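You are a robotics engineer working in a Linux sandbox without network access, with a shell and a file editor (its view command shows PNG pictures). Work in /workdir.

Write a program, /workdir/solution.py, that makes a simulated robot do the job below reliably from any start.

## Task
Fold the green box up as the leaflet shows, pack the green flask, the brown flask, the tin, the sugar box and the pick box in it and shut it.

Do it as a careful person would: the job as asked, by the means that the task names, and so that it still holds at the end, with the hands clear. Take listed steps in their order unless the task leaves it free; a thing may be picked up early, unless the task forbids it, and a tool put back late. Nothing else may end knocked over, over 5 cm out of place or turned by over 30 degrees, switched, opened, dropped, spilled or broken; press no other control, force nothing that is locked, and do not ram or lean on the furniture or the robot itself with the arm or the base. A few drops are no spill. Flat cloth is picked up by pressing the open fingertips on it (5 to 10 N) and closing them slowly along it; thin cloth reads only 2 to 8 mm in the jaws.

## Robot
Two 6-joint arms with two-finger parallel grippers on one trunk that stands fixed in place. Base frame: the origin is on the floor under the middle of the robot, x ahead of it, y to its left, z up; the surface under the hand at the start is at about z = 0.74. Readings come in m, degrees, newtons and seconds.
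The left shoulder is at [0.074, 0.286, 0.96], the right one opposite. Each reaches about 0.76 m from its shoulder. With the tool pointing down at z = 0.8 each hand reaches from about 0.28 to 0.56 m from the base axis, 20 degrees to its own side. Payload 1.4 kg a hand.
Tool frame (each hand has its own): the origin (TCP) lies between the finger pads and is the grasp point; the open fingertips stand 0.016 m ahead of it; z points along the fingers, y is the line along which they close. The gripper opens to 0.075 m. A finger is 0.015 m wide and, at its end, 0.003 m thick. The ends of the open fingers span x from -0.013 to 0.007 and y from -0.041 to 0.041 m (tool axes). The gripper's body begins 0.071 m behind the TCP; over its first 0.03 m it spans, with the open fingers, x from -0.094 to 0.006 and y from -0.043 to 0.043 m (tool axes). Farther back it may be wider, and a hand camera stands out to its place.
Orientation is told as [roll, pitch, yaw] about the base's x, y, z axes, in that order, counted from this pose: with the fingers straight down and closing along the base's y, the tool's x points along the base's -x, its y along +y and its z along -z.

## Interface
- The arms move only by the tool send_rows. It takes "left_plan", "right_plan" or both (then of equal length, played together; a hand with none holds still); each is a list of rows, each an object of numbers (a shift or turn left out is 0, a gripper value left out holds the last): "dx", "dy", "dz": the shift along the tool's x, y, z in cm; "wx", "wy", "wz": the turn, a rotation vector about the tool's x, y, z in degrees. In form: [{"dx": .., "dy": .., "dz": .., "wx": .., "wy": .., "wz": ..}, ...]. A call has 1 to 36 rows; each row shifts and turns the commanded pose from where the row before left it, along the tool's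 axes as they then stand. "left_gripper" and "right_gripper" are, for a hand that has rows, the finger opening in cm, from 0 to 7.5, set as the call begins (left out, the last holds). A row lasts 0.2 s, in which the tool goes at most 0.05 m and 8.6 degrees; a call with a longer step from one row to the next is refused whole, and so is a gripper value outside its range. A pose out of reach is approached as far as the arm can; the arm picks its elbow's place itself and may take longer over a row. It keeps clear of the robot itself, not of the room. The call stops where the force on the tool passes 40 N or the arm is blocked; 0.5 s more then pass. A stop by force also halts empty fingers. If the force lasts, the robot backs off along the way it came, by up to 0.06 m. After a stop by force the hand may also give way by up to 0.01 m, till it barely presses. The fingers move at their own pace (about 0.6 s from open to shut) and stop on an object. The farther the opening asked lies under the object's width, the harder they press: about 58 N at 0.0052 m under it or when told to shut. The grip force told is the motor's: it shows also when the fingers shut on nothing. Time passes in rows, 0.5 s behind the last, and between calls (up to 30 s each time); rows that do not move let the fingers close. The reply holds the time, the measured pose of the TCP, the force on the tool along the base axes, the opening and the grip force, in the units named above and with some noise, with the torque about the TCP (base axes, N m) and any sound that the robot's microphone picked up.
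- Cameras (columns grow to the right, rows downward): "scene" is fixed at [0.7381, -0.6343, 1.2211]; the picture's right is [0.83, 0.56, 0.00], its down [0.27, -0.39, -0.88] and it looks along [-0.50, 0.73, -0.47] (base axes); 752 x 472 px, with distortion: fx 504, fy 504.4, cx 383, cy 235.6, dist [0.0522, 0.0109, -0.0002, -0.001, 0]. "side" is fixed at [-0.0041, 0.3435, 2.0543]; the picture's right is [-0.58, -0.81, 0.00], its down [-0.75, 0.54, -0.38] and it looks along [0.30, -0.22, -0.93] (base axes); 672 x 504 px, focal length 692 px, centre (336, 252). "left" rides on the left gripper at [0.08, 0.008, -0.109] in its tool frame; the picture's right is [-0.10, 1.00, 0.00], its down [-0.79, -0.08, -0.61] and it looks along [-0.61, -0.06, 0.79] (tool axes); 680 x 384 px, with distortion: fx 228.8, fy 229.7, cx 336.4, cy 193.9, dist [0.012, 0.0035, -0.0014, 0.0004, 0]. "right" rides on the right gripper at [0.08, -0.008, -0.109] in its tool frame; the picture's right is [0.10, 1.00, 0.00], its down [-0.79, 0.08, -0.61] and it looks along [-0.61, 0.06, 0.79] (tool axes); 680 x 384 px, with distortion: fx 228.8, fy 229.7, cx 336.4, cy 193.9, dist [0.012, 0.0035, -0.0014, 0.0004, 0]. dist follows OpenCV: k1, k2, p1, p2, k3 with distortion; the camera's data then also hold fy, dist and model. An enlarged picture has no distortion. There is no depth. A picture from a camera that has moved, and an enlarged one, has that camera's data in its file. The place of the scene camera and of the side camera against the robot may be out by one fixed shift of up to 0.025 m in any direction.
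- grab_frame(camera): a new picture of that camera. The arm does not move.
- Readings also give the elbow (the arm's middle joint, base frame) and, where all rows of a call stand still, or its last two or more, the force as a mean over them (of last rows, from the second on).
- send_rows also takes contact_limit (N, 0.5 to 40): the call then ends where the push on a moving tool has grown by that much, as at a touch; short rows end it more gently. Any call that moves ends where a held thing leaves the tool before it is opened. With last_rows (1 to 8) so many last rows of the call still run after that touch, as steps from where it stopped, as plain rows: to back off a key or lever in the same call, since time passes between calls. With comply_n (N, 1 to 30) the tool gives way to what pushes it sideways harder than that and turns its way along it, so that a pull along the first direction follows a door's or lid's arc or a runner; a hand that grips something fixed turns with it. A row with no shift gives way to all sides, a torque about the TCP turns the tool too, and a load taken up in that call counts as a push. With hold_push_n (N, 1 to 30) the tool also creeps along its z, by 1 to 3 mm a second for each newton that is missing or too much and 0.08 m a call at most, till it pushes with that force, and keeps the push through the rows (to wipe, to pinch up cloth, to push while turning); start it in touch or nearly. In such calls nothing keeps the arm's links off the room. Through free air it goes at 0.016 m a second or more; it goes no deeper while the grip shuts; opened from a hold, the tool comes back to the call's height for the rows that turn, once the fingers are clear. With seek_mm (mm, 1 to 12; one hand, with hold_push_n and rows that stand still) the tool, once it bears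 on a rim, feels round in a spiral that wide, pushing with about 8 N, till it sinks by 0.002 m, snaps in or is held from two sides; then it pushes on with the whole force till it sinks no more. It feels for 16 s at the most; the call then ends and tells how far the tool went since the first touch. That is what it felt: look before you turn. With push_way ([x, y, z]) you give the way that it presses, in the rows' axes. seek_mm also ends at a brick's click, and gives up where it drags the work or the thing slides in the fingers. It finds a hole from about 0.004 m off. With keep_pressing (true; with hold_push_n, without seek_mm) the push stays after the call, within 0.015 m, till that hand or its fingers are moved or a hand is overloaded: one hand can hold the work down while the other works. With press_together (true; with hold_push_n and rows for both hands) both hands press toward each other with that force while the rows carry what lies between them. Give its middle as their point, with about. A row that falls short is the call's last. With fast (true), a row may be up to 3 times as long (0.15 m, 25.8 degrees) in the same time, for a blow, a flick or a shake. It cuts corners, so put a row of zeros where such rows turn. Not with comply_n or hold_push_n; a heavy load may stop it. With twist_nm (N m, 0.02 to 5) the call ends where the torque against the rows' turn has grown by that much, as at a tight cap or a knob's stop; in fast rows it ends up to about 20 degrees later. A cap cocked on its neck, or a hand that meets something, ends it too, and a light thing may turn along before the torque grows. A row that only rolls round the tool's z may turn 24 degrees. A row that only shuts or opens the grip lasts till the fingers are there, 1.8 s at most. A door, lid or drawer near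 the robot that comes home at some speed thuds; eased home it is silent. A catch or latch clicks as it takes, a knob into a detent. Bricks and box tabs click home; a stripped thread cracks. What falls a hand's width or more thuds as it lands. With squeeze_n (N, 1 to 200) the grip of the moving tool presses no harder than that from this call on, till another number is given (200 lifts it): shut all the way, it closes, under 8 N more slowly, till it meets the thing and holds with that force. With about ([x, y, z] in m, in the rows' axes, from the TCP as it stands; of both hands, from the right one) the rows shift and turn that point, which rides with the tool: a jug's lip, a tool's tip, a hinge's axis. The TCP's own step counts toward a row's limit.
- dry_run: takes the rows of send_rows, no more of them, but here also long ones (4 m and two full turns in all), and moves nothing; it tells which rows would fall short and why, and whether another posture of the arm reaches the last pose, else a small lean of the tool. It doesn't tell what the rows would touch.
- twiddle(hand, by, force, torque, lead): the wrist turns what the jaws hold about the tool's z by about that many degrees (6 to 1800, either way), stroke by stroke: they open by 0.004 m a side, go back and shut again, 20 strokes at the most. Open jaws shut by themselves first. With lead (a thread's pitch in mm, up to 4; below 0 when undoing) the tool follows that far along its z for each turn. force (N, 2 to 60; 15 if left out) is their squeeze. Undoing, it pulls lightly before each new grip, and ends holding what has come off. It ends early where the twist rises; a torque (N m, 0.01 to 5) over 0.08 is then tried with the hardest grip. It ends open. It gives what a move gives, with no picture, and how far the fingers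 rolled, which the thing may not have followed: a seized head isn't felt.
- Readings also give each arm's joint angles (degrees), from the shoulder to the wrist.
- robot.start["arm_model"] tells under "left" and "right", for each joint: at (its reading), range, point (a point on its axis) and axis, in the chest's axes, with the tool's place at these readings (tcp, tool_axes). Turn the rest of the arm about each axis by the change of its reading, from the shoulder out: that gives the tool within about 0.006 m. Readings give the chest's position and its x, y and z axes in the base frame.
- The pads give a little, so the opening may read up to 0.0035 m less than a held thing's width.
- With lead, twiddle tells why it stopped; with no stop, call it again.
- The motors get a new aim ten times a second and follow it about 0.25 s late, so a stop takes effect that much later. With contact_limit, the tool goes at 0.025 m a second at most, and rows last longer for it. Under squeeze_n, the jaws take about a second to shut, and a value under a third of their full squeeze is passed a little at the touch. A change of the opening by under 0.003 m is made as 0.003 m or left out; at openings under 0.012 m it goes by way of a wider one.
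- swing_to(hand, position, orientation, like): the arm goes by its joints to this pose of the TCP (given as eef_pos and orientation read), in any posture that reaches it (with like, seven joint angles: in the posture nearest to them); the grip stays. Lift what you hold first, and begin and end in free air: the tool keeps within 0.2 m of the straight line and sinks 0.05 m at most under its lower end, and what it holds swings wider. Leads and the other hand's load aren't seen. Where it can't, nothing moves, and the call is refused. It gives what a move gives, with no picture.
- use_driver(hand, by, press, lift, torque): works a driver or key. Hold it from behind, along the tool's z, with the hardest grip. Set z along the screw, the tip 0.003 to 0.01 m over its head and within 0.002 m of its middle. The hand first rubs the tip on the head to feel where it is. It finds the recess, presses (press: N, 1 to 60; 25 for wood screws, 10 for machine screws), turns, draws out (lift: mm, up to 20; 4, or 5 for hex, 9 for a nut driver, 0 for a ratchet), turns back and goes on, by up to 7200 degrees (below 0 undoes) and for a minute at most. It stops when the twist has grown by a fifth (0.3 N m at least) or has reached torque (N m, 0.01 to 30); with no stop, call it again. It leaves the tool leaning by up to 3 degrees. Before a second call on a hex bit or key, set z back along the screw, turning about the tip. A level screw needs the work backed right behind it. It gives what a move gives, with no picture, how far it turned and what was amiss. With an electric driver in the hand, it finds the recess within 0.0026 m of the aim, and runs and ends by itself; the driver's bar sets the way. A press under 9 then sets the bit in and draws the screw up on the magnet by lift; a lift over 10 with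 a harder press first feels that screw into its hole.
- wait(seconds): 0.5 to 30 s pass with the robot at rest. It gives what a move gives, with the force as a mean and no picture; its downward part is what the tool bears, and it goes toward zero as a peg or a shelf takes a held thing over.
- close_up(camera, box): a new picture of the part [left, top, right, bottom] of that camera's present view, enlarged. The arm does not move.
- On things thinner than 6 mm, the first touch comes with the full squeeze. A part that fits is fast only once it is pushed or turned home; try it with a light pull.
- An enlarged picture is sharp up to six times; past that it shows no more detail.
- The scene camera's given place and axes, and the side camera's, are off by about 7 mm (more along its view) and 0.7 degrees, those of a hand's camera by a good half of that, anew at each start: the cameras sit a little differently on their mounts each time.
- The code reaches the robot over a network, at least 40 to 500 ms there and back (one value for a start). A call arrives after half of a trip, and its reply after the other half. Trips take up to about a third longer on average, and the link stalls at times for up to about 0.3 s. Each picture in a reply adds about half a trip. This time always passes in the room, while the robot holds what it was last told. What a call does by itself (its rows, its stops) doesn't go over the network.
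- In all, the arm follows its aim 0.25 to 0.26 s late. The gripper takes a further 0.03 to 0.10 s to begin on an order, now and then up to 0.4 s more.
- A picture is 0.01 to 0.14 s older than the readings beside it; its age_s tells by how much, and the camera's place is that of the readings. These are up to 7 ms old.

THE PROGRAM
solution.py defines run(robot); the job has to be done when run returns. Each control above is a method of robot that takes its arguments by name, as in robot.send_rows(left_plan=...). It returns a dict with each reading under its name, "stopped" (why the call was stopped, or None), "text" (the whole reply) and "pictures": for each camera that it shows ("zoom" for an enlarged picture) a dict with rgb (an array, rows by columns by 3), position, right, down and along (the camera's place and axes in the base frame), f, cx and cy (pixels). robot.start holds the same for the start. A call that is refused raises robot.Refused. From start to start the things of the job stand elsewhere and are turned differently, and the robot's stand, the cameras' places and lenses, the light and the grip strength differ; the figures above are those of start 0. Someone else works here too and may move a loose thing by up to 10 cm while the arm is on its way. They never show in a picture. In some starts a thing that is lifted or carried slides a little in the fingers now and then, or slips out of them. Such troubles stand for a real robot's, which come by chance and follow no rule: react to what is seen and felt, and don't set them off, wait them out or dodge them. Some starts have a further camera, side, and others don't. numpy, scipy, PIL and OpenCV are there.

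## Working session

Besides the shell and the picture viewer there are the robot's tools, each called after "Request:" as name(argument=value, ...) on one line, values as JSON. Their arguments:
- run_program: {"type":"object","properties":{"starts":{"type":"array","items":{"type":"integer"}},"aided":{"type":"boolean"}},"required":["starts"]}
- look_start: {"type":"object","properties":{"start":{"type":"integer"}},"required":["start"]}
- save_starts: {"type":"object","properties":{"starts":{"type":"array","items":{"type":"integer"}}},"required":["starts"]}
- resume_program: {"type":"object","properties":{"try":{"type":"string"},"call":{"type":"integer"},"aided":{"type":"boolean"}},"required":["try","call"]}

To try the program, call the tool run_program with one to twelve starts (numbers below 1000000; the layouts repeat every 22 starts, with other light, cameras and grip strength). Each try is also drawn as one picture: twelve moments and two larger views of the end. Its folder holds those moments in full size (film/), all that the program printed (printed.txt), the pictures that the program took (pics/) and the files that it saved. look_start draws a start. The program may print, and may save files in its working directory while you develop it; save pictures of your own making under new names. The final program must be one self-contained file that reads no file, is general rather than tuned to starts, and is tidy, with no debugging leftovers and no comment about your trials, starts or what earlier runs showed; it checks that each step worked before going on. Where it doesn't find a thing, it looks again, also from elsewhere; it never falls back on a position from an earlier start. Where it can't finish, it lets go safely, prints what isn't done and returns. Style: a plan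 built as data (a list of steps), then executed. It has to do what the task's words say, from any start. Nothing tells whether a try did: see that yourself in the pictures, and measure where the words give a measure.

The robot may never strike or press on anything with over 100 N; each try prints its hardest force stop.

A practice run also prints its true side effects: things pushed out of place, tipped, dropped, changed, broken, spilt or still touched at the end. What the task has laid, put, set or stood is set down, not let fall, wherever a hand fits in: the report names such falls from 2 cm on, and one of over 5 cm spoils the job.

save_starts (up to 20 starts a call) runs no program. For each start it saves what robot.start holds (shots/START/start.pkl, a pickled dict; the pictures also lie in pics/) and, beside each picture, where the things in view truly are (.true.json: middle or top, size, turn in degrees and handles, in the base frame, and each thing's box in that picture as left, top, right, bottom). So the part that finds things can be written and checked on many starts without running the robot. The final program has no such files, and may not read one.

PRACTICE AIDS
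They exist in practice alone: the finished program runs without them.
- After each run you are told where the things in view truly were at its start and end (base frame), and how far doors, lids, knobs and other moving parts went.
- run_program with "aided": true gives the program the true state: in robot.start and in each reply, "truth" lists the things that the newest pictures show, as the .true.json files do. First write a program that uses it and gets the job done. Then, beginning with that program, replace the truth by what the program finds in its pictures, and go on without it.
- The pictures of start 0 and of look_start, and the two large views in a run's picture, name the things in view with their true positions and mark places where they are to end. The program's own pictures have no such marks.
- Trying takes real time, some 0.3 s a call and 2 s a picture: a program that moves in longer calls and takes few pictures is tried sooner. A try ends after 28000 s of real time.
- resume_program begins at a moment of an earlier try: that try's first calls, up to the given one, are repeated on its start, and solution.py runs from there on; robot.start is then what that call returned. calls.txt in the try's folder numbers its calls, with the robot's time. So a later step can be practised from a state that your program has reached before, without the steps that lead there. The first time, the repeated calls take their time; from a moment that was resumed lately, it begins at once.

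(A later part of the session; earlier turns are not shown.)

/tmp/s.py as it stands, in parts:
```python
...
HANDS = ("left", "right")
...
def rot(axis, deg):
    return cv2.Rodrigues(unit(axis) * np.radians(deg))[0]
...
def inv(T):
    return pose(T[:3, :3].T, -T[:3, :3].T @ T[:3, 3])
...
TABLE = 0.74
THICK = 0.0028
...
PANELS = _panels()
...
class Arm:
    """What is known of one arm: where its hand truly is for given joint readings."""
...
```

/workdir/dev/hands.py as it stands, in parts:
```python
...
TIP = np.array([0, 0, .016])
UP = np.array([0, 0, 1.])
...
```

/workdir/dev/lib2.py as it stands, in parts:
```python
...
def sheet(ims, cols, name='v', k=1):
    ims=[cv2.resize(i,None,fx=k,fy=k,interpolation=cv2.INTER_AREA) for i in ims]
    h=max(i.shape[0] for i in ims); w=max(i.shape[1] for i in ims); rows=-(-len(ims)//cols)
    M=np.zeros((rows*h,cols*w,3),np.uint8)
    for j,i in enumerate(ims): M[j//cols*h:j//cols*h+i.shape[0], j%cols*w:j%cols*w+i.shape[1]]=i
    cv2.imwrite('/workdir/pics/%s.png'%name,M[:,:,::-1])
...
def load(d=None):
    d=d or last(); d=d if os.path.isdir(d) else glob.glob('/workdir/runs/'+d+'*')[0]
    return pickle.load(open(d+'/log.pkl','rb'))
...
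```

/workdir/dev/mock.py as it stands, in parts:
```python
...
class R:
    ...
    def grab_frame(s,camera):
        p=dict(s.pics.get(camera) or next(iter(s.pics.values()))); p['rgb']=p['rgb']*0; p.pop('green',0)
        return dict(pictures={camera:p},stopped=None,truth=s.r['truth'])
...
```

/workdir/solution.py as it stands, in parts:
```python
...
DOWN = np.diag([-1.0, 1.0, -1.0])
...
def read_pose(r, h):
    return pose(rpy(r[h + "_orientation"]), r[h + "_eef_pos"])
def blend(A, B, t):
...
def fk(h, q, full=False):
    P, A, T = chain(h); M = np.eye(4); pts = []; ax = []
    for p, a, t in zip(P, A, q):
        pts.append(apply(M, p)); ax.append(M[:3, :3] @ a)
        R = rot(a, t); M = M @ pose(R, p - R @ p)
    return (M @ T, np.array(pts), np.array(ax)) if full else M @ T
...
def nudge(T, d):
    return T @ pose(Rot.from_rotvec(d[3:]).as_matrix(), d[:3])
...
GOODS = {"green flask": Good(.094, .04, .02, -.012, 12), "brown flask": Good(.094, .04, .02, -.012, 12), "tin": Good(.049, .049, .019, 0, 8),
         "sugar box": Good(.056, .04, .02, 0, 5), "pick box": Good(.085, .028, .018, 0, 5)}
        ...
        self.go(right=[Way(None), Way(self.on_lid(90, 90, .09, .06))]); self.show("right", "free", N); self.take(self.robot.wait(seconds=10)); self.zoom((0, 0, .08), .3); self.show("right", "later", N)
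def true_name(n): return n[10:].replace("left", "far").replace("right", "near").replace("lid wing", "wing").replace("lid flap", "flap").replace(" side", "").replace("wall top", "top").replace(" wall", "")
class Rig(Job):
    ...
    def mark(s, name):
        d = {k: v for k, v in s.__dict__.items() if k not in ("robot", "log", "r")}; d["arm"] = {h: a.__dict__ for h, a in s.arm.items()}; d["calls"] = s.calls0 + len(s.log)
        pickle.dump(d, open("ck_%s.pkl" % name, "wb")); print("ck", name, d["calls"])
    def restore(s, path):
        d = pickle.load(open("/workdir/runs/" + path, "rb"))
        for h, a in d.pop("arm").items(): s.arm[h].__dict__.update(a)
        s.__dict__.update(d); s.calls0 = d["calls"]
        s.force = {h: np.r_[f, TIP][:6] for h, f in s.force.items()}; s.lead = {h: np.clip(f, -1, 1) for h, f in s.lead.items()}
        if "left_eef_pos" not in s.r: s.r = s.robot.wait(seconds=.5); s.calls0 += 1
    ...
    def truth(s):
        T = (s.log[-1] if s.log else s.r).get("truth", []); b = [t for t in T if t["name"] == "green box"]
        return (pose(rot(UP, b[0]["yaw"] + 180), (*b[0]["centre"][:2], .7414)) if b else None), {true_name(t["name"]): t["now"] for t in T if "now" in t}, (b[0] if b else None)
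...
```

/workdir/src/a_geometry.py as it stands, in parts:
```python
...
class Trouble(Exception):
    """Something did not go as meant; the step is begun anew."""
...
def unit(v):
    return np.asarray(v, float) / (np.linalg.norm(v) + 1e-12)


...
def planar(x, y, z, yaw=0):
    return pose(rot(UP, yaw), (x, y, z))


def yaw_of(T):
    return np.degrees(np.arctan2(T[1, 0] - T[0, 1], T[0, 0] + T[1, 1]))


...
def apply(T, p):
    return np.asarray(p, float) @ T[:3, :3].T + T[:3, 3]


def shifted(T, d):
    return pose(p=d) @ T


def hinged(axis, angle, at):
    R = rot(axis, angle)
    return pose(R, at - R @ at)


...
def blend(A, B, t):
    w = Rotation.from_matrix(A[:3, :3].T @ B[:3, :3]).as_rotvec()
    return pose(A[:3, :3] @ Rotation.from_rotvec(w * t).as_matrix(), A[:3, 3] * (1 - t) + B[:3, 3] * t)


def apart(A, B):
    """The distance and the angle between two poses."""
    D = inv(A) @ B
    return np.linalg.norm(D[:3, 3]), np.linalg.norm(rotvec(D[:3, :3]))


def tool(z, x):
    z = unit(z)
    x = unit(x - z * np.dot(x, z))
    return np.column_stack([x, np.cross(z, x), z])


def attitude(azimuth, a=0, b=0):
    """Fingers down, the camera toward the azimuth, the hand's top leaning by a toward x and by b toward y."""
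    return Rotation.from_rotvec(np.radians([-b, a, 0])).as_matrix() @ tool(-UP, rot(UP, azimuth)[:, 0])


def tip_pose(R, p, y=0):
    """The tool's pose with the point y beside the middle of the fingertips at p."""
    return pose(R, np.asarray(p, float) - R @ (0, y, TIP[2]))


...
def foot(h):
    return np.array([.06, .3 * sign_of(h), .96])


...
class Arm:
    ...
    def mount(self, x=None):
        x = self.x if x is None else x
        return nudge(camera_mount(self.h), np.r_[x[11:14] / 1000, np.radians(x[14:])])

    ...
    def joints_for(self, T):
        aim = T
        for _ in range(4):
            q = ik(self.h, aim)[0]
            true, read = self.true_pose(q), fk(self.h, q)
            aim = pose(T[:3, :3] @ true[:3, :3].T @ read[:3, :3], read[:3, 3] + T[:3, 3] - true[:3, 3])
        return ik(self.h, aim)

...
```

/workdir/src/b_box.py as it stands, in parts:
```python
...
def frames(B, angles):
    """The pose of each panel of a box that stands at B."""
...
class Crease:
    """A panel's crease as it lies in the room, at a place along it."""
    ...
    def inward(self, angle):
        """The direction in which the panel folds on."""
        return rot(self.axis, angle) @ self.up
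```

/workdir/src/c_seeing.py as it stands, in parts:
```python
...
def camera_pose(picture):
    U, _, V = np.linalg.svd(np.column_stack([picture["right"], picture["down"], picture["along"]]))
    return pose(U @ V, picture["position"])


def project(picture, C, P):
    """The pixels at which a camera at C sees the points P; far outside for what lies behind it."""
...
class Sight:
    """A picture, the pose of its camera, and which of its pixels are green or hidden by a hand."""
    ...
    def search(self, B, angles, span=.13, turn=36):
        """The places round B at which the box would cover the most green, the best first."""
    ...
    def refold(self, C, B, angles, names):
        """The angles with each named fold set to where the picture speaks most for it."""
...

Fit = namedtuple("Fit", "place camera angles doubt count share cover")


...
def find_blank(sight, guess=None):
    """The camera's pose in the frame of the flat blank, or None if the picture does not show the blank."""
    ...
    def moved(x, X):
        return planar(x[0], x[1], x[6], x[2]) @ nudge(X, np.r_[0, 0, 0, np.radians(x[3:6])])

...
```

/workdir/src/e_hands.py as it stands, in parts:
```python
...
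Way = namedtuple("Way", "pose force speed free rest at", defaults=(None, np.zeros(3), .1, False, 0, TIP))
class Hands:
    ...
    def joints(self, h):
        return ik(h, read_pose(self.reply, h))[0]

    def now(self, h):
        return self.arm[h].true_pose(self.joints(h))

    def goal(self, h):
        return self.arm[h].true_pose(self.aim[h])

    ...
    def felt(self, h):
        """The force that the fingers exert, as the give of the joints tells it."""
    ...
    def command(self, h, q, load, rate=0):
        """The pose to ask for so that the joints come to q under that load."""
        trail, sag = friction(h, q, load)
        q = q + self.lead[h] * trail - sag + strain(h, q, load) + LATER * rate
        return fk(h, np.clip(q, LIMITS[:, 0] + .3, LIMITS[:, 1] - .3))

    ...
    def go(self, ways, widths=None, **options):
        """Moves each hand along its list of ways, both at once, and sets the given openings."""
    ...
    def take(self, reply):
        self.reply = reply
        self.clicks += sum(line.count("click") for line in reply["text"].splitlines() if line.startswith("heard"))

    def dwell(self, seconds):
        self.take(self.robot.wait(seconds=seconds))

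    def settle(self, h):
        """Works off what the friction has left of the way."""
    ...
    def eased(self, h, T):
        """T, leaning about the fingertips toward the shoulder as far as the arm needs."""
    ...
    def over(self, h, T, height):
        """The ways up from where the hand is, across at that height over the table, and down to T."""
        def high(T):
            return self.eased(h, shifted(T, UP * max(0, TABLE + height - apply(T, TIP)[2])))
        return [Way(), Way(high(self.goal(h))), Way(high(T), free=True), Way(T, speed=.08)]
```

```bash
cd /workdir && python - <<'EOF'
import re
s=open('src/e_hands.py').read()
s=s.replace('''sum(line.count("click") for line in reply["text"].splitlines() if line.startswith("heard"))''','''str(reply.get("heard")).count("click")''')
open('src/e_hands.py','w').write(s)
s=open('src/c_seeing.py').read()
s=s.replace('''Fit = namedtuple("Fit", "place camera angles doubt count share cover")
''','''class Fit(namedtuple("Fit", "place camera angles doubt count share cover")):
    """A fitted box, with the count and the share of its edge marks that were met and how green its faces are."""

    @property
    def sound(self):
        return self.count >= 25 and self.share > .55 and self.cover > .7

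    @property
    def merit(self):
        return self.count * self.share * self.cover ** 2
''')
open('src/c_seeing.py','w').write(s)
EOF
cat > src/f_bench.py <<'EOF'
# ---------------------------------------------------------------- finding and shifting the box

FLOOR = TABLE + THICK / 2
PARKING = {"left": tip_pose(attitude(200), (.3, .47, .94)), "right": tip_pose(attitude(180), (.33, -.3, .95))}
VIEWS = {"whole": tip_pose(attitude(180), (-.07, -.03, .21)), "walls": tip_pose(attitude(90), (0, .03, .21)),
         "wings": tip_pose(attitude(90, 0, 10), (0, -.1, .2)), "flap": tip_pose(attitude(90, 0, 15), (0, -.2, .2))}
# Views to calibrate from: the fingertips' place in the box's frame, and the hand's spin, sideways lean and outward tilt.
FIRST_LESSONS = {"left": [(-.06, .05, .12, 0, 0, 15), (0, -.05, .1, 60, 0, 10)]}
LESSONS = {"left": [(-.06, .05, .12, 0, 0, 15), (.1, -.02, .1, 85, 0, 10), (-.1, -.05, .1, 85, 0, 10),
                    (0, -.1, .1, -75, 20, 10), (.1, -.2, .1, 0, -25, 35), (0, .03, .2, -90, 0, 0)],
           "right": [(-.08, -.3, .14, 0, 0, 25), (-.03, -.25, .1, 70, 0, 30), (0, -.2, .1, -70, 15, 35),
                     (0, -.15, .1, 0, -20, 45)]}
FRONT_GRIP = tip_pose(attitude(180, -15), (0, .0783, .026))
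BODY = .234       # the least x that a hand may be sent to


class Bench(Hands):
    """Knows where the box stands and how it is folded, and shifts it to where the hands reach it well."""

    def __init__(self, robot):
        super().__init__(robot)
        self.B, self.angles, self.locked = None, dict(FLAT), False
        self.room, self.body, self.braced = None, BODY, {}

    def sight(self, camera):
        picture = self.robot.grab_frame(camera=camera)["pictures"][camera]
        C = self.now(camera) @ self.arm[camera].mount() if camera in HANDS else camera_pose(picture)
        return Sight(picture, C, [(self.now(h), self.width(h)) for h in HANDS])

    def clearance(self):
        """The height at which a hand passes over the box."""
        F = frames(np.eye(4), self.angles)
        return .03 + max(.02, *(apply(F[name], panel.outline)[:, 2].max() for name, panel in PANELS.items()))

    def placed(self, ways):
        return [way._replace(pose=None if way.pose is None else self.B @ way.pose, force=self.B[:3, :3] @ way.force)
                for way in ways]

    def work(self, h, *ways, width=None, **options):
        """Moves a hand along ways that are given in the box's frame."""
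        self.go({h: self.placed(ways)}, None if width is None else {h: width}, **options)

    def travel(self, h, T, width=None, height=None):
        self.braced.pop(h, None)
        self.go({h: self.over(h, T, height or self.clearance())}, None if width is None else {h: width},
                **({} if width is None else {"squeeze_n": 200}))

    def park(self, h):
        if apart(self.goal(h), PARKING[h])[0] > .02:
            self.travel(h, self.eased(h, PARKING[h]), height=self.B is None and .1)

    def look(self, h, changed=(), search=False):
        """Takes the box's place and the changed folds from a hand's picture; tells whether it shows the box so."""
        sight = self.sight(h)
        spread = {name: 15 if name in changed else 3 if abs(angle) > 5 else 1 for name, angle in self.angles.items()}

        def fitted(place):
            fit = sight.fit(sight.C, place, self.angles, spread)
            if not changed:
                return fit
            folds = sight.refold(fit.camera, fit.place, fit.angles, changed)
            return max(fit, sight.fit(sight.C, fit.place, folds, spread, (5, 3, 3)), key=lambda f: f.merit)

        fit = fitted(self.B)
        if search and fit.share < .7:
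            fit = max(fit, *map(fitted, sight.search(self.B, self.angles)[:4]), key=lambda f: f.merit)
        if fit.sound:
            self.B = fit.place
            self.angles.update({name: fit.angles[name] for name in changed if fit.doubt[name] < 6})
        return fit.sound

    def survey(self, view="whole", *changed):
        """Looks the box over with the left hand, from elsewhere too if need be."""
        for view in (view, "walls" if view == "whole" else "whole"):
            self.travel("left", self.eased("left", self.B @ VIEWS[view]), 0)
            if self.look("left", changed, search=True):
                return
        raise Trouble("the box is not to be seen")

    def approach(self, h, T, width=None, height=None):
        """Brings a hand to a pose in the box's frame, and sees from there that the box has not been moved."""
        before = self.B
        self.travel(h, self.B @ T, width, height)
        if not self.look(h) or apart(before, self.B)[0] > .02:
            if self.carried:
                raise Trouble("the box is not where it was")
            self.park(h)
            self.survey()
            if apart(before, self.B)[0] > .02:
                raise Trouble("the box has been moved")
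            self.park("left")
            self.travel(h, self.B @ T, width)
        self.work(h, Way(T, speed=.03))
        self.settle(h)

    def brace(self, h, at, lean):
        """Holds the card down on the table with shut fingers."""
        if self.braced.get(h) != (at, lean):
            T = self.eased(h, self.B @ tip_pose(attitude(*lean), (*at, THICK / 2)))
            self.travel(h, shifted(T, .012 * UP), 0)
            self.go({h: [Way(T, speed=.03), Way(force=-20 * UP, rest=1)]})
            self.braced[h] = at, lean

    def find_flat(self):
        """Finds the flat blank roughly, with whichever camera shows it."""
        for camera in ("scene", "left", "side", "right"):
            if camera in self.robot.start["pictures"]:
                sight = self.sight(camera)
                seen_from = find_blank(sight)
                if seen_from is not None:
                    B = sight.C @ inv(seen_from)
                    return planar(B[0, 3], B[1, 3], FLOOR, yaw_of(B))
        raise Trouble("the blank is not to be seen")

    def learn(self, h, T):
        self.travel(h, self.eased(h, T), 0, .09)
        sight = self.sight(h)
        seen_from = find_blank(sight, self.B)
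        if seen_from is None and not self.arm[h].seen:
            seen_from = find_blank(sight)
        if seen_from is not None:
            if h == "left" and not self.arm[h].seen:
                self.B = shifted(self.B, (sight.C - self.B @ seen_from)[:3, 3] * [1, 1, 0])
            self.arm[h].learn(self.joints(h), self.B @ seen_from)

    def calibrate(self, lessons):
        """Learns where the hands truly are from their views of the flat blank."""
        self.arm["left"].seen = []
        self.learn("left", self.B @ VIEWS["whole"])
        for h, views in lessons.items():
            for *place, spin, lean, tilt in views:
                tip = apply(self.B, place)
                out = unit((tip - foot(h)) * [1, 1, 0])
                self.learn(h, tip_pose(rot(np.cross(out, UP), tilt) @ rot(out, lean) @ rot(UP, spin) @ tool(-UP, -out), tip))
            if len(self.arm[h].seen) < min(len(views), 4):
                raise Trouble(f"the {h} hand's camera does not show the blank")
            if "right" in lessons:
                self.park(h)
        before = self.B
        self.survey()
        if apart(before, self.B)[0] > .006:
            raise Trouble("the blank has been moved")

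    def set_up(self):
        """Finds the blank, draws it in front of the left arm and calibrates both arms on it."""
        self.arm = {h: Arm(h) for h in HANDS}
        self.B = self.find_flat()
        self.calibrate(FIRST_LESSONS)
        if self.room is None:
            near = min(apply(self.B, panel.outline)[:, 0].min() for panel in PANELS.values())
            self.room = near, self.B[0, 3] + .215
        self.station("far")
        self.calibrate(LESSONS)

    def station(self, side, y=.36):
        """Shifts the box so that the left hand can work on its far side, its near side or its middle."""
        arm, (table_edge, leaflet) = self.arm["left"], self.room
        far = min(foot("left")[0] + arm.x[6] / 1000 + .513, leaflet) - .16
        q = arm.joints_for(tip_pose(rot((0, 1, 0), -4) @ attitude(270), (.28, y, TABLE)))[0]
        sent = self.command("left", q, np.r_[5, 0, -20, TIP])[0, 3]
        near = max(.28 + self.body - sent + .128, table_edge + .155)
        low, high = {"far": (far - .03, far), "near": (near, near + .03),
                     "middle": (min(max(far - .03, table_edge + .1), far), far + .03)}[side]
        for _ in range(5):
            if low <= self.B[0, 3] <= high and abs(self.B[1, 3] - y) < .015 and abs(yaw_of(self.B)) < 3:
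                return
            self.park("right")
            (self.slide if self.locked else self.drag)(planar(np.clip(self.B[0, 3], low + .012, high - .012), y, FLOOR))
            self.survey()
        raise Trouble("the box does not come to its place")

    def drag(self, to):
        """Draws the blank over the table with the fingertips pressed on its base."""
        T, down = tip_pose(attitude(180), (0, 0, THICK / 2)), -20 * UP
        self.approach("left", shifted(T, .02 * UP), .075)
        pull = down + 10 * unit((to - self.B)[:3, 3])
        self.work("left", Way(T, speed=.03), Way(force=down, rest=1))
        self.go({"left": [Way(force=pull), Way(to @ T, pull, .06, rest=1), Way(force=down), Way(),
                          Way(shifted(to @ T, .03 * UP))]})
        self.B = blend(self.B, to, .9)

    def grip_front(self):
        self.approach("left", shifted(FRONT_GRIP, .045 * UP), .035)
        self.work("left", Way(FRONT_GRIP, speed=.05))
        self.work("left", Way(rest=5), width=0, squeeze_n=30)
        if not .004 < self.width("left") < .016:
            raise Trouble("the front wall is not between the fingers")

    def carry_front(self, to):
        self.go({"left": [Way(to @ FRONT_GRIP, -2 * UP, .06, rest=1)]})
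        self.B = to

    def release_front(self):
        self.work("left", Way(rest=2), Way(shifted(FRONT_GRIP, .06 * UP)), width=.035, squeeze_n=200)

    def slide(self, to):
        """Slides the folded tray over the table by its front wall."""
        self.grip_front()
        self.carry_front(to)
        self.release_front()


EOF
cat > src/g_folding.py <<'EOF'
# ---------------------------------------------------------------- folding

# How a panel is folded: the box's station and the view that shows the fold; the hand, its place along the crease
# and its attitude; where and how the other hand braces; the angle to bend it to and the force that this takes;
# and the angle that it should spring back to.
Fold = namedtuple("Fold", "station view hand along attitude brace peak need rest")
LID_BRACE = (-.02, -.26), (180, -10, -15)
FOLDS = {
    "far": Fold("far", "walls", "left", -.02, (270,), ((-.03, -.19), (330, -7, -14)), 147, 3.5, 87),
    "near": Fold("near", "walls", "left", -.02, (270,), ((0, -.19), (180, -21, -21)), 147, 3.5, 87),
    "top": Fold("middle", "whole", "left", -.025, (180,), LID_BRACE, 132, 3.5, 68),
    "front": Fold("middle", "whole", "left", -.02, (180,), LID_BRACE, 92, 3.5, 90),
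    "far wing": Fold("far", "wings", "left", -.215, (270,), ((-.07, -.31), (330, -10, -15)), 146, 5, 86),
    "near wing": Fold("near", "wings", "left", -.228, (255,), ((.07, -.31), (225, -15, -25)), 146, 5, 86),
    "flap": Fold("middle", "flap", "right", -.02, (180, -15, -10), ((0, 0), (180, 0, 5)), 116, 5, 66)}
LENGTHS = {"top": .0572, "front": .057}       # with what hangs on them
SET = .58                                     # the share of a bend that stays
EARS_STOP = 138                               # where a side's ears meet the flat walls


class Folder(Bench):
    """Folds the blank. The card springs back, so each crease is bent past its angle and held there."""

    def crease(self, name, along, **angles):
        crease = Crease(frames(np.eye(4), {**self.angles, **angles}), name, along)
        crease.length = LENGTHS.get(name, crease.length)
        return crease

    def pinch(self, name, slide=.008):
        """Takes the flat panel between its edge and its crease and rolls it up a little."""
        fold = FOLDS[name]
        crease, R = self.crease(name, fold.along), attitude(fold.attitude[0])
        side, width = np.sign(R[:, 1] @ crease.flat), crease.length + .009
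        press = -20 * UP - 5 * crease.flat

        def bearing(inner):
            return 0, -side * inner * width / 2, TIP[2]

        def outside(gap, z=0):
            tip = crease.at + crease.flat * (crease.length + gap) + UP * (z - THICK / 2)
            return tip_pose(rot(crease.axis, -6) @ R, tip, side * width / 2)

        def rolled(angle, z=0):
            tip = crease.at - crease.flat * .009 + UP * (z + THICK / 2)
            return tip_pose(rot(crease.axis, angle) @ R, tip, -side * width / 2)

        self.approach("left", outside(slide, .02), width)
        self.work("left", Way(outside(slide), speed=.03), Way(force=-4 * UP, at=bearing(-1)),
                  Way(outside(-.001), -4 * (UP + crease.flat), .03, rest=1, at=bearing(-1)))
        self.work("left", Way(rolled(-4), press, at=bearing(.4)))
        self.work("left", Way(force=press, rest=4, at=bearing(.4)), width=crease.length - .009, squeeze_n=11)
        self.work("left", *(Way(rolled(angle), press, at=bearing(np.interp(angle, (-4, -1), (.4, 1))))
                            for angle in (*range(-3, 5), 6, 9, *np.linspace(14, 42, 6))))
        self.work("left", Way(at=bearing(1)), Way(rolled(42, .01)), Way(rolled(21, .03)), Way(rolled(0, .04)),
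                  width=.075, squeeze_n=200)
        self.angles[name] = 12

    def lift_edge(self, name, slide=.008):
        """Pinches a panel up until a finger can get behind it."""
        for _ in range(3):
            if self.angles[name] > 6:
                return
            self.angles[name] = 0
            self.pinch(name, slide)
            self.survey(FOLDS[name].view, name)
        if self.angles[name] <= 6:
            raise Trouble(f"the {name} panel slips from the fingers")

    def sweep(self, name, peak, stay=False):
        """Pushes a raised panel round its crease with the inside of one finger; tells how far it was bent."""
        fold = FOLDS[name]
        h, crease, R = fold.hand, self.crease(name, fold.along), attitude(*fold.attitude)
        start, need, length = self.angles[name], fold.need, crease.length
        finger = 0, np.sign(R[:, 1] @ crease.flat) * .0375, TIP[2]
        depth, clear = min(.013, length * np.sin(np.radians(start))), .015 if stay else .009

        def at(angle, gap=0):
            if angle < 89:
                tip = crease.at + crease.out(angle) * length + crease.flat * (gap + .001) - UP * depth
            else:
                tip = crease.at + crease.out(angle) * (length - .012) - crease.inward(angle) * (THICK / 2 + gap)
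            return tip_pose(R, tip, finger[1])

        def pushing(angle, speed=.05, rest=0):
            force = crease.inward(angle) * need * min(1, .2 + (angle - start) / 50)
            return Way(at(angle), force - crease.out(angle) * np.interp(angle, (45, 80), (3.5, 0)), speed, False, rest, finger)

        def reached():
            tip = apply(inv(self.B) @ self.now(h), finger) - crease.at
            return np.degrees(np.arctan2(tip @ UP, tip @ crease.flat) + THICK / 2 / (length - .012))

        self.approach(h, shifted(at(start, clear), .015 * UP), .075)
        ways, last = [Way(at(start, clear), speed=.04), pushing(start, .03)], start
        stiff = name in ("far", "near")
        for end in (peak,) if stay else (100, min(peak, EARS_STOP) if stiff else peak):
            self.work(h, *ways, *map(pushing, np.linspace(last, end, int(abs(end - last) / 15) + 2)[1:]))
            ways, last, need = [], end, np.clip(self.B[:3, :3] @ crease.inward(end) @ self.felt(h), 1, 8)
        if stay:
            return reached()
        steep = crease.inward(163)
        for force in (8, 16, 21, 25, 28, 31, 33) if stiff else need + np.arange(4):
            firm = [Way(at(peak), steep * force, .03, rest=3, at=finger)] * (force > 8)
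            light = Way(at(peak - 3), steep * 8, .03, rest=1, at=finger)
            self.work(h, *([*firm, light] if stiff else [pushing(peak, rest=1)._replace(force=crease.inward(peak) * force)]))
            if reached() > peak - 2:
                break
        self.dwell(8)
        peak = reached()
        back = [Way(at(a, .002), crease.inward(a) * need * (a - 90) / (last - 90), .06, at=finger)
                for a in np.linspace(last, 90, 4)[1:]]
        self.work(h, *back, Way(at(90, .015)), Way(shifted(at(90, .015), .04 * UP)))
        self.angles[name] = SET * peak
        return peak

    def fold(self, name):
        """Folds a panel up, and bends it farther as long as it springs back too much."""
        fold = FOLDS[name]
        self.station(fold.station)
        other, peak = "right" if fold.hand == "left" else "left", fold.peak
        if other == "left":
            self.park("right")
        else:
            self.brace("right", *fold.brace)
        self.lift_edge(name)
        for _ in range(3):
            if self.angles[name] > fold.rest - 4:
                break
            self.brace(other, *fold.brace)
            reached = self.sweep(name, peak)
            if other == "left":
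                self.park("right")
            self.survey(fold.view, name)
            peak = np.clip(reached + (fold.rest - self.angles[name]) / SET, fold.peak - 10, fold.peak + 14)
            self.lift_edge(name)

    def turn_ear(self, name, peak=150):
        """Takes an ear between the fingers and turns it in about its crease."""
        side = name.split()[0]
        s = 1 if side == "far" else -1
        crease, start = self.crease(name, s * .1424, **{side: 90}), self.angles[name]

        def at(angle, z=0):
            tip = crease.at + crease.out(angle) * (.039 + s * .003) + UP * z
            return tip_pose(tool(-UP, s * crease.out(max(angle, 0))), tip)

        self.approach("left", at(start, .03), .035)
        self.work("left", Way(at(start), speed=.05))
        self.work("left", Way(), width=.004)
        self.work("left", *(Way(at(angle)) for angle in np.linspace(start, peak, 12)[1:]))
        self.dwell(5)
        self.work("left", *(Way(at(angle)) for angle in np.linspace(peak, 86, 6)[1:]))
        self.work("left", Way(), Way(at(86, .04)), width=.016)
        self.angles[name] = SET * peak

    def press_ear(self, name, peak=161):
        """Presses a turned ear on toward its side wall with the shut fingers."""
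        side = name.split()[0]
        s = 1 if side == "far" else -1
        crease, start = self.crease(name, s * .1454, **{side: 89}), self.angles[name]

        def at(angle, gap=0, z=0, push=0):
            tip = crease.at + crease.out(angle) * (.034 + s * .004) - crease.inward(angle) * (.008 + gap) + UP * z
            return Way(tip_pose(tool(-UP, s * crease.out(angle)), tip), crease.inward(angle) * push)

        self.approach("left", at(start, .009, .025).pose, 0)
        self.work("left", at(start, .009), at(start),
                  *(at(a, push=np.interp(a, (start, peak), (.5, 1.5))) for a in np.linspace(start, peak, 8)[1:]))
        self.dwell(5)
        self.work("left", *map(at, np.linspace(peak, 85, 5)[1:]), at(85, .005), at(85, .005, .035))
        self.angles[name] = SET * peak

    def fold_ear(self, name, least):
        """Turns an ear in until it stays at that angle at least."""
        for _ in range(3):
            if self.angles[name] >= least:
                return
            self.station("middle")
            self.brace("right", *LID_BRACE)
            (self.turn_ear if self.angles[name] < 65 else self.press_ear)(name)
            self.survey("walls", name, name.split()[0])

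    def lock_front(self):
        """Raises the front wall, rolls the inner wall over the ears and presses its tabs into their slots."""
        def at(roll, width, z, push=0, down=0, finger=1):
            T = tip_pose(rot((1, 0, 0), -roll) @ attitude(180), (-.02, .0832, z), width / 2)
            return Way(T, np.array([0, -push, -down]), .04, at=(0, finger * width / 2, TIP[2]))

        self.station("middle")
        self.brace("right", *LID_BRACE)
        self.lift_edge("front", max(.02, .008 + LENGTHS["top"] * np.cos(np.radians(self.angles["top"] - 8))))
        self.sweep("front", 92, stay=True)
        self.clicks = 0
        for width in (.075, .062, .05, .038):
            self.work("left", at(45, width, .044, 3), width=width)
        self.work("left", at(20, .038, .044, 2, 2), at(0, .038, .042, 1, 4), at(0, .038, .032, 0, 4))
        for width, z in ((.028, .028), (.018, .022)):
            self.work("left", at(0, width, z, 0, 3), width=width)
        self.work("left", at(0, .027, .03, 0, 3, -1), width=.027)
        if apply(self.now("left"), TIP)[2] < FLOOR + .045:
            self.work("left", at(0, .027, .003, 0, 4, -1))
            self.work("left", at(0, .02, .003, finger=-1), width=.02)
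            for squeeze in (15, 30):
                self.work("left", at(0, .009, .003, finger=-1)._replace(rest=3), width=0, squeeze_n=squeeze)
        self.work("left", Way(rest=2), at(0, .009, .085)._replace(speed=.08), width=.03, squeeze_n=200)
        self.angles.update(front=90, top=85, inner=95) if self.clicks else self.angles.update(front=52, top=73, inner=30)
        self.survey("whole", "front", "inner")
        self.locked = self.angles["front"] > 82 and self.angles["top"] + self.angles["inner"] > 160
        if self.locked:
            self.angles.update({name: 90 for name in ("front", "far", "near", "far front ear", "near front ear")},
                               top=85, inner=95)
            self.survey("walls", "far back ear", "near back ear")

    def fold_back(self, peak=72):
        """Tips the tray by its front wall over toward the lid, which stays on the table."""
        def tipped(B, angle):
            return B @ planar(0, .0011 * angle, 0) @ hinged((1, 0, 0), angle, PANELS["back"].at) @ FRONT_GRIP

        self.station("middle")
        self.park("right")
        self.grip_front()
        self.go({"left": [Way(tipped(self.B, angle), -2 * UP) for angle in (10, 20, 30, 45, 60, peak)]})
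        self.dwell(6)
        to = planar(self.B[0, 3], .31, FLOOR)
        self.go({"left": [Way(tipped(blend(to, self.B, a / peak), a)) for a in np.linspace(peak, 0, 6)[1:]]})
        self.B, self.angles["back"] = to, 26
        self.release_front()
        self.survey("whole", "back")

    @staticmethod
    def behind_lid(back, lid, radius=.133, gap=0):
        """The right hand's pose with its shut fingers behind the lid, at a distance from the lid's crease."""
        def out(angle):
            return np.array([0, -np.cos(np.radians(angle)), np.sin(np.radians(angle))])

        edge, slope = PANELS["back"].at + .053 * out(back) + .1529 * out(back + lid), max(back + lid, 60)
        tip = edge - (.1529 - radius) * out(slope) + (.0045 + gap) * out(slope - 90)
        return tip_pose(attitude(180, -25, -47), tip + (-.03, 0, 0))

    def raise_lid(self, peak=25):
        """Holds the tray and pushes the back wall upright and the lid a little over."""
        back, lid = self.angles["back"], self.angles["lid"]
        self.grip_front()
        self.carry_front(planar(self.B[0, 3], .3, FLOOR))
        self.travel("right", self.B @ self.behind_lid(back, lid, gap=.025), 0)
        self.work("right", *(Way(self.behind_lid(a, lid), speed=.08) for a in np.linspace(back, 90, 6)),
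                  *(Way(self.behind_lid(90, a), speed=.08) for a in np.linspace(lid, peak, 3)[1:]))
        self.dwell(6)
        self.work("right", *(Way(self.behind_lid(a, peak * (a - 45) / 45)) for a in np.linspace(90, 45, 5)[1:]),
                  Way(self.behind_lid(45, 0, gap=.03)))
        self.angles.update(back=43, lid=7)
        self.park("right")
        self.release_front()
        self.survey("whole", "back", "lid")

    def shut_lid(self):
        """Pushes the lid over with the right hand while the left one backs the box and guides the flap in."""
        def guide(v, z, lean=22, push=0, rest=0):
            return Way(tip_pose(attitude(180, 0, lean), (0, v + .003, z)), np.array([0, -push, 0]), .04, rest=rest)

        def lid_at(angle, radius=.09, press=0, speed=.08, rest=0):
            return Way(self.behind_lid(min(90, 88 + angle / 45), angle, radius), -press * UP, speed, rest=rest)

        self.station("middle", .28)
        back, lid = self.angles["back"], self.angles["lid"]
        self.approach("left", guide(.1, .065, 30).pose, 0)
        self.work("left", guide(.095, .03, 30), guide(.084, .025, 30))
        self.travel("right", self.B @ self.behind_lid(back, lid, gap=.025), 0)
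        self.work("right", *(Way(self.behind_lid(a, lid), speed=.08) for a in np.linspace(back, 88, 4)),
                  *(lid_at(a, np.interp(a, (lid, 55), (.133, .09))) for a in np.linspace(lid, 55, 5)[1:]))
        self.go({"left": self.placed([guide(.1, .03, 30), guide(.105, .066)]), "right": self.placed([lid_at(71, press=3, speed=.05)])})
        self.angles.update(back=90, lid=68)
        self.look("left", ("lid",))
        self.work("left", guide(.092, .066), guide(.08, .061, push=2), guide(.07, .059, push=4, rest=1))
        self.work("right", lid_at(80, press=6, speed=.03, rest=1))
        self.work("left", guide(.085, .07), guide(.11, .12))
        self.work("right", lid_at(90, press=6, speed=.03), Way(force=-14 * UP, rest=3))
        self.dwell(6)
        self.work("right", Way(), Way(self.behind_lid(90, 90, .09, .06)))
        self.angles.update(back=89, lid=91, flap=88)
        self.park("right")
        self.dwell(5)
        self.survey("whole", "back", "lid")


EOF
cat > dev/t4.py <<'EOF'
exec(open('/workdir/dev/lib2.py').read())
L=load('057')
for l in L:
    if l['tag'].startswith('hover'):
        h=list(l['pictures'])[0]; n=l['tag'][6:]; si=Sight(l['pictures'][h],l['T'][h]@l['mount'][h],[(l['T'][h],l[h+'_gripper_width'])])
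        if n=='pick box' or h=='right': ims=globals().setdefault('ims',[]); ims.append(l['pictures'][h]['rgb'][:260,170:510])
for s in (2,9,12,14,16,17):
    S=pickle.load(open('shots/%d/start.pkl'%s,'rb')); p=S['pictures']['right']; T={}
    for f in glob.glob('shots/%d/pics/*.true.json'%s):
        for t in json.load(open(f))['things']: T[t['name']]=t
    c=project(p,camera_pose(p),np.array(T['pick box']['centre'])); x=int(np.clip(c[0]-170,0,340)); ims.append(p['rgb'][:260,x:x+340])
sheet(ims,4,k=1)
EOF
python dev/t4.py
```

```text
(no output)
```

View /workdir/pics/v.png

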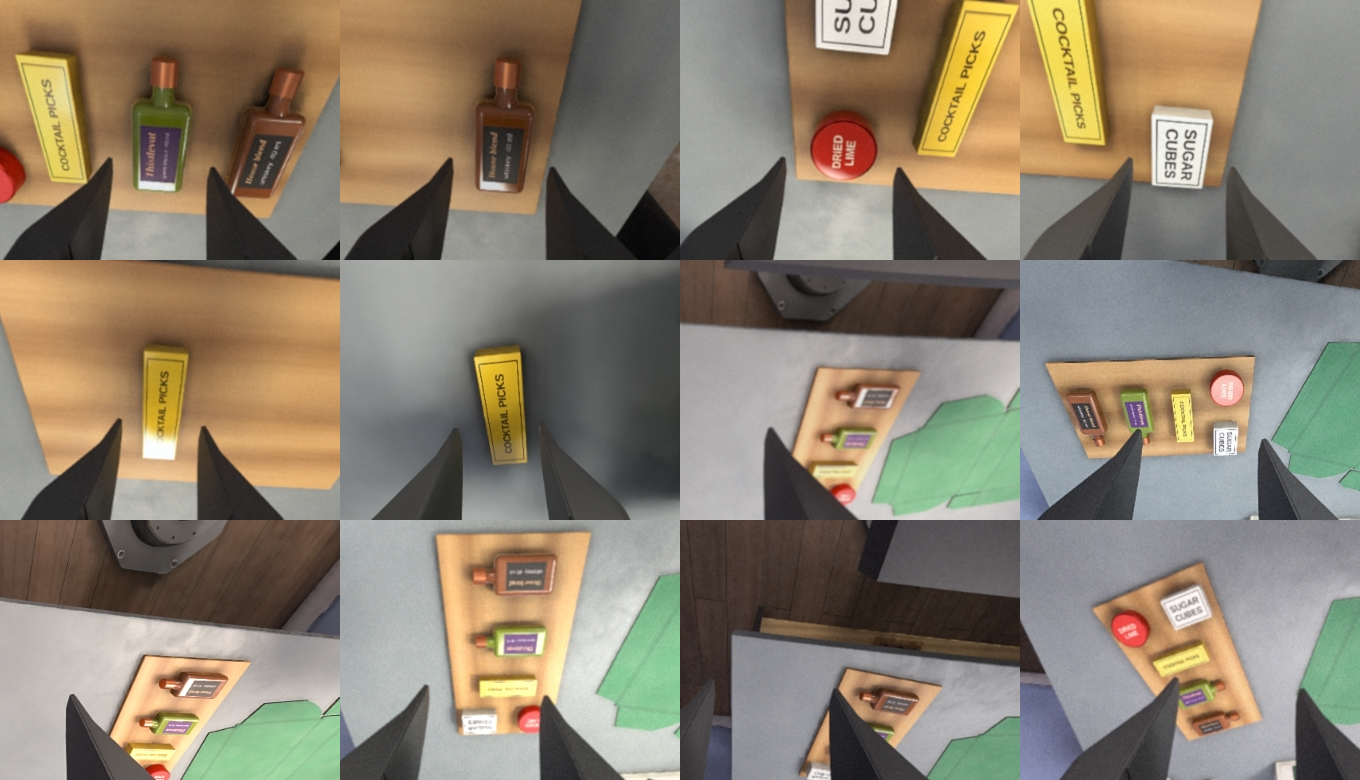

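```bash
cd /workdir && ls runs/058_start0/pics | head -4; head -c 600 runs/058_start0/calls.txt; tail -n 3 runs/058_start0/calls.txt | cut -c1-200; df -h /workdir | tail -1; du -sh runs
cat > src/h_packing.py <<'EOF'
# ---------------------------------------------------------------- packing

class Packer(Folder):
    pass


EOF
cat > src/i_plan.py <<'EOF'
# ---------------------------------------------------------------- the plan

# A step names its action, the view in which it is checked and the least angles that its folds must show there.
Step = namedtuple("Step", "what action arguments view least", defaults=((), "whole", {}))
EARS = ("far front ear", "near front ear", "near back ear", "far back ear")
PLAN = [
    Step("find the blank and calibrate the arms", Packer.set_up),
    *(Step(f"fold the {side} side up", Packer.fold, (side,), "walls", {side: 74}) for side in ("far", "near")),
    *(Step(f"turn the {ear} in", Packer.fold_ear, (ear, 78), "walls", {ear: 74}) for ear in EARS),
    Step("crease the top of the front wall", Packer.fold, ("top",), "whole", {"top": 50}),
    Step("roll the front wall in and lock it", Packer.lock_front, (), "whole", {"front": 82, "inner": 80}),
    *(Step(f"set the {ear} square", Packer.fold_ear, (ear, 86), "walls", {ear: 83}) for ear in EARS[2:]),
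    *(Step(f"fold the {wing} in", Packer.fold, (wing,), "wings", {wing: 76}) for wing in ("far wing", "near wing")),
    Step("fold the flap in", Packer.fold, ("flap",), "flap", {"flap": 55}),
    Step("fold the back wall up", Packer.fold_back, (), "whole", {"back": 15}),
    Step("raise the lid", Packer.raise_lid, (), "whole", {"back": 33, "lid": -9}),
    Step("shut the lid", Packer.shut_lid, (), "whole", {"back": 82, "lid": 84})]
TRIES = 4


class Job(Packer):
    """Carries out steps, beginning each anew when it goes wrong."""

    def back_off(self):
        """Lets go and takes the hands away, upward first."""
        self.braced = {}
        for h in HANDS:
            try:
                clear = self.eased(h, shifted(self.goal(h), .05 * UP * (self.goal(h)[2, 3] < TABLE + .15)))
                self.go({h: [Way(rest=2), Way(clear, speed=.06)]}, {h: self.width(h) + .02}, squeeze_n=200)
                self.park(h)
            except (Trouble, self.robot.Refused) as trouble:
                print(f"Backing off: {trouble}")

    def carry_out(self, step):
        for attempt in range(TRIES):
            try:
                if attempt:
                    self.back_off()
                    if step is not PLAN[0]:
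                        self.survey(step.view, *step.least)
                step.action(self, *step.arguments)
                if all(self.angles[name] >= least for name, least in step.least.items()):
                    return True
                raise Trouble("the fold does not stay")
            except (Trouble, self.robot.Refused) as trouble:
                print(f"Trying to {step.what}: {trouble}")
                self.body += .012 * ("body" in str(trouble))
        return False


def run(robot):
    job = Job(robot)
    for i, step in enumerate(PLAN):
        if not job.carry_out(step):
            print("Not done: " + "; ".join(step.what for step in PLAN[i:]))
            break
    job.back_off()
EOF
cat > dev/rig.py <<'EOF'


# ======== dev rig
import pickle, sys, time, traceback, os
def true_name(n): return n[10:].replace("left", "far").replace("right", "near").replace("lid wing", "wing").replace("lid flap", "flap").replace(" side", "").replace("wall top", "top").replace(" wall", "")
def short(n): return "".join(w[0] for w in n.split()).upper() if " " in n else n
class Proxy:
    def __init__(s, robot): s.r, s.n, s.start, s.Refused, s.truth = robot, 0, robot.start, robot.Refused, robot.start.get("truth", [])
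    def __getattr__(s, name):
        def call(**a):
            s.n += 1; r = getattr(s.r, name)(**a); s.truth = r.get("truth", []); return r
        return call
class Rig(Job):
    off = None
    def __init__(s, robot):
        super().__init__(Proxy(robot)); s.told = {}; s.shots = []; s.out = open("trace.txt", "w"); s.tB = None; s.tA = {}; s.tG = {}
    def say(s, *a):
        st = [f for f in traceback.extract_stack() if f.name not in ("say", "send", "take", "go", "work", "travel", "call", "look", "sight", "dwell", "<genexpr>", "<lambda>", "note")]
        print(s.robot.n, st[-1].name, *a, file=s.out, flush=True)
    def truth(s):
        for t in s.robot.truth:
            if t["name"] == "green box": s.tB = planar(*t["centre"][:2], FLOOR, t["yaw"] + 180); s.tilt = t["tilt"]
            elif "now" in t and t["name"].startswith("green box"): s.tA[true_name(t["name"])] = t["now"]
            elif t["name"] in GOODS: s.tG[t["name"]] = t
        new = {k: round(v) for k, v in s.tA.items() if abs(v - s.told.get(k, 0)) > 1.6}; s.told.update(new); box = ""
        if s.off is not None and s.tB is not None:
            D = inv(s.B) @ s.off @ s.tB; box = "box %.0f %.0f %.0f%s" % (*D[:2, 3] * 1000, yaw_of(D), " t%d" % s.tilt if s.tilt > 1 else "")
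        return box + " " + " ".join("%s=%d" % (short(k), v) for k, v in new.items())
    def send(s, poses, options): s.moved = list(poses); return super().send(poses, options)
    def take(s, reply):
        super().take(reply); h = s.moved[0]; I = inv(s.B) if s.B is not None else np.eye(4); at = s.load[h][3:]; p = apply(I @ s.now(h), at); r = lambda v: " ".join("%.0f" % x for x in v)
        s.say(h[0].upper(), r(p * 1000), "e", r((p - apply(I @ s.goal(h), at)) * 1000), "F", r(I[:3, :3] @ s.felt(h)) if not reply["stopped"] else "-", "w%.0f" % (s.width(h) * 1000), s.truth(), reply.get("heard") or "", reply["stopped"] or "")
    def sight(s, camera):
        si = super().sight(camera); s.truth_text = s.truth(); s.last_sight = si
        s.shots.append(dict(n=s.robot.n, camera=camera, picture={k: v for k, v in si.picture.items() if k != "rgb"}, C=si.C, hands=[(s.now(h), s.width(h)) for h in HANDS], B=s.B, angles=dict(s.angles), tB=None if s.off is None or s.tB is None else s.off @ s.tB, tA=dict(s.tA), tG=dict(s.tG), off=s.off, by=[f.name for f in traceback.extract_stack()[-5:-1]]))
        fit = si.fit; si.fits = []
        def logged(*a, **k): si.fits.append(fit(*a, **k)); return si.fits[-1]
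        si.fit = logged; return si
    def look(s, h, changed=(), search=False):
        ok = super().look(h, changed, search); fits = s.last_sight.fits; f = next((f for f in fits if f.place is s.B), max(fits, key=lambda f: f.merit)); s.shots[-1].update(changed=changed, search=search)
        s.say("LOOK" if ok else "BADLOOK", "n%d s%.2f c%.2f k%d" % (f.count, f.share, f.cover, len(fits)), *["%s:%.0f~%.1f/%.0f" % (short(n), f.angles[n], f.doubt[n], s.tA.get(n, -99)) for n in changed], "B %.0f %.0f %.0f" % (*s.B[:2, 3] * 1000, yaw_of(s.B)), s.truth(), s.truth_text.split(" ", 4)[-1] if s.off is not None else "")
        return ok
    def learn(s, h, T):
        n = len(s.arm[h].seen); super().learn(h, T); A = s.arm[h]
        s.say("LEARN", h, "fail" if len(A.seen) == n else "%.1fmm %.1fdeg" % tuple(np.multiply(apart(s.last_sight.C, A.seen[-1][2]), (1000, 1))))
    def mark(s, name):
        d = {k: v for k, v in s.__dict__.items() if k not in ("robot", "reply", "shots", "out", "last_sight")}; d["arm"] = {h: a.__dict__ for h, a in s.arm.items()}; d["calls"] = s.robot.n; d["reply"] = {k: v for k, v in s.reply.items() if k != "pictures"}
        pickle.dump(d, open("ck_%s.pkl" % name, "wb")); s.say("CK", name)
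    def restore(s, path):
        d = pickle.load(open(path, "rb"))
        for h, a in d.pop("arm").items(): s.arm[h].__dict__.update(a)
        s.robot.n = d.pop("calls"); s.__dict__.update(d); s.robot.start = {**s.robot.start, "pictures": dict.fromkeys(("scene", "left", "right"))}
def run(robot):
    g = Rig(robot); t0 = time.time(); notes = []
    try:
        if RESUME: g.restore("/workdir/runs/" + RESUME)
        for i, step in list(enumerate(PLAN))[FIRST:LAST]:
            g.say("STEP", i, step.what); ok = g.carry_out(step)
            if i == 0 and g.tB is not None: g.off = g.B @ inv(g.tB); g.say("ARMS", *[np.round(a.x[:9], 1) for a in g.arm.values()], np.round(g.room, 3))
            notes += ["%s=%.0f" % (short(n), g.tA.get(n, -99)) for n in step.least]
            if not ok: print("GAVE UP at", i); break
            g.mark(i + 1)
        if LAST is None or LAST >= len(PLAN): g.back_off()
    except Exception as e: print("CRASH", repr(e), [(t.name, t.lineno) for t in traceback.extract_tb(e.__traceback__)][-4:])
    print(*notes, "calls", g.robot.n, "sim %.0f real %.0f" % (g.reply["time_s"], time.time() - t0)); pickle.dump(g.shots, open("shots.pkl", "wb"))
EOF
cat > dev/mk.sh <<'EOF'
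#!/bin/bash
# mk.sh final | mk.sh [LAST] [RUNDIR FIRST] [extra.py]
cd /workdir; cat src/*.py > solution.py
[ "$1" = final ] && exit
cat dev/rig.py >> solution.py
if [ -n "$2" ]; then d=$(basename $(ls -d runs/$2*)); echo "RESUME, FIRST, LAST = '$d/ck_$3.pkl', $3, ${1:-None}" >> solution.py; echo $d $(grep " CK $3\$" runs/$d/trace.txt); else echo "RESUME, FIRST, LAST = None, 0, ${1:-None}" >> solution.py; fi
[ -n "$4" ] && cat $4 >> solution.py
python -m py_compile solution.py
EOF
cat > dev/mock.py <<'EOF'
"""Ideal robot and ideal eyes, to catch crashes and reach problems: mock.py starts..."""
import sys, os, glob, json, pickle, io, contextlib, time, traceback
ns={}; exec(compile(open('/workdir/solution.py').read(),'solution.py','exec'),ns); globals().update(ns)
os.makedirs('/tmp/mock',exist_ok=True); os.chdir('/tmp/mock')
class R:
    class Refused(Exception): pass
    def __init__(s,k):
        s.start=pickle.load(open('/workdir/shots/%d/start.pkl'%k,'rb')); s.cmd={h:read_pose(s.start,h) for h in HANDS}; s.r=dict(s.start); s.rows=0; s.low=9; s.T={}; s.margin=(99,'')
        for f in glob.glob('/workdir/shots/%d/pics/*.true.json'%k):
            for t in json.load(open(f))['things']: s.T[t['name']]=t
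    def send_rows(s,**a):
        s.rows+=len(a.get('left_plan') or a['right_plan']); assert len(a.get('left_plan') or a['right_plan'])<=36
        for h in HANDS:
            for r in a.get(h+'_plan',[]):
                d=[r.get(x,0) for x in('dx','dy','dz','wx','wy','wz')]
                assert np.linalg.norm(d[:3])<=5 and np.linalg.norm(d[3:])<=8.6,d
                s.cmd[h]=nudge(s.cmd[h],np.r_[np.array(d[:3])/100,np.radians(d[3:])]); s.low=min(s.low,s.cmd[h][0,3])
            T=fk(h,s.job.aim[h]); s.r[h+'_eef_pos']=list(T[:3,3]); s.r[h+'_orientation']=list(Rotation.from_matrix(T[:3,:3]@DOWN).as_euler('xyz',degrees=True))
            if h+'_gripper' in a: s.r[h+'_gripper_width']=max(a[h+'_gripper']/100,.009*(a.get('squeeze_n')==30),GOODS[s.job.wanted].width*(a.get('squeeze_n',99)<20) if hasattr(s.job,'wanted') else 0)
        return dict(s.r,pictures={},stopped=None,text='',heard='click' if a.get('squeeze_n')==30 else None)
    def wait(s,seconds): return dict(s.r,pictures={},stopped=None,text='')
class M(ns['Rig']):
    def find_flat(s): b=s.robot.r.T['green box']; return planar(*b['centre'][:2],FLOOR,b['yaw']+180)
    def learn(s,h,T): s.travel(h,s.eased(h,T),0,.09); s.arm[h].seen.append(0)
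    def look(s,h,changed=(),search=False): return True
    def mark(s,n): pass
    def spot(s,h,name,near,span):
        s.wanted=name; t=s.robot.r.T[name]; X=s.goods.get(name); X=planar(*t['centre'][:2],TABLE+BOARD,t['yaw']) if X is None else X
        return X,.9*(np.linalg.norm(X[:2,3]-near[:2])<span+.01)
    def __init__(s,robot):
        super().__init__(robot); robot.job=s
    def track(s,h,ways):
        rows=super().track(h,ways); Q=np.array([r[0] for r in rows]); m=np.minimum(Q-LIMITS[:,0],LIMITS[:,1]-Q); m[:,2]=Q[:,2]-14-10; r=s.robot.r
        if m.min()<r.margin[0]: r.margin=(round(m.min()),h,'J%d'%(m.min(0).argmin()+1),*[f.name for f in traceback.extract_stack() if f.name not in('go','work','travel','track','<dictcomp>')][-2:])
        return rows
ns['Rig']=M
for k in map(int,sys.argv[1:]):
    r=R(k); t0=time.time(); print(k,end=' '); buf=io.StringIO()
    with contextlib.redirect_stdout(buf): ns['run'](r)
    L=buf.getvalue().splitlines(); print(*dict.fromkeys(L[:-1]),L[-1][L[-1].index('calls'):][:9],'rows',r.rows,'lowx %.3f'%r.low,r.margin,'cpu %.0f'%(time.time()-t0),sep=' | ')
EOF
dev/mk.sh && python dev/mock.py 0 7 10 19
```

```text
494_side.json
494_side.png
495_side.json
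495_side.png
1 5.4 s send_rows
2 5.5 s grab_frame
3 7.9 s send_rows
4 8.0 s grab_frame
5 12.4 s send_rows
6 16.9 s send_rows
7 17.0 s grab_frame
8 19.5 s send_rows
9 19.6 s grab_frame
10 22.6 s send_rows
11 22.8 s grab_frame
12 25.9 s send_rows
13 26.1 s grab_frame
14 33.5 s send_rows
15 33.6 s grab_frame
16 37.8 s send_rows
17 38.0 s grab_frame
18 41.4 s send_rows
19 44.4 s send_rows
20 44.5 s grab_frame
21 47.3 s send_rows
22 47.4 s grab_frame
23 54.8 s send_rows
24 54.9 s grab_frame
25 59.1 s send_rows
26 59.2 s grab_frame
27 63.7 s send_rows
28 63.8 s grab_frame
29 68.5 s send_rows
30 72.2 s send_rows
455 1069.4 s send_rows
456 1080.1 s wait
457 1080.2 s close_up
/dev/vda        252G  2.8G   79G   4% /
1.2G	runs
0 CRASH TypeError("can't multiply sequence by non-int of type 'numpy.bool'") [('run', 1439), ('carry_out', 1365), ('fold', 1162), ('sweep', 1135)] | calls 126 | rows | 1433 | lowx 0.255 | (11, 'right', 'J4', 'station', 'park') | cpu 6
7 CRASH TypeError("can't multiply sequence by non-int of type 'numpy.bool'") [('run', 1439), ('carry_out', 1365), ('fold', 1162), ('sweep', 1135)] | calls 136 | rows | 1564 | lowx 0.237 | (-3, 'left', 'J4', 'lift_edge', 'pinch') | cpu 6
10 CRASH TypeError("can't multiply sequence by non-int of type 'numpy.bool'") [('run', 1439), ('carry_out', 1365), ('fold', 1162), ('sweep', 1135)] | calls 126 | rows | 1432 | lowx 0.236 | (5, 'right', 'J4', 'station', 'park') | cpu 6
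19 CRASH TypeError("can't multiply sequence by non-int of type 'numpy.bool'") [('run', 1439), ('carry_out', 1365), ('fold', 1162), ('sweep', 1135)] | calls 141 | rows | 1600 | lowx 0.271 | (2, 'left', 'J4', 'lift_edge', 'pinch') | cpu 6
```

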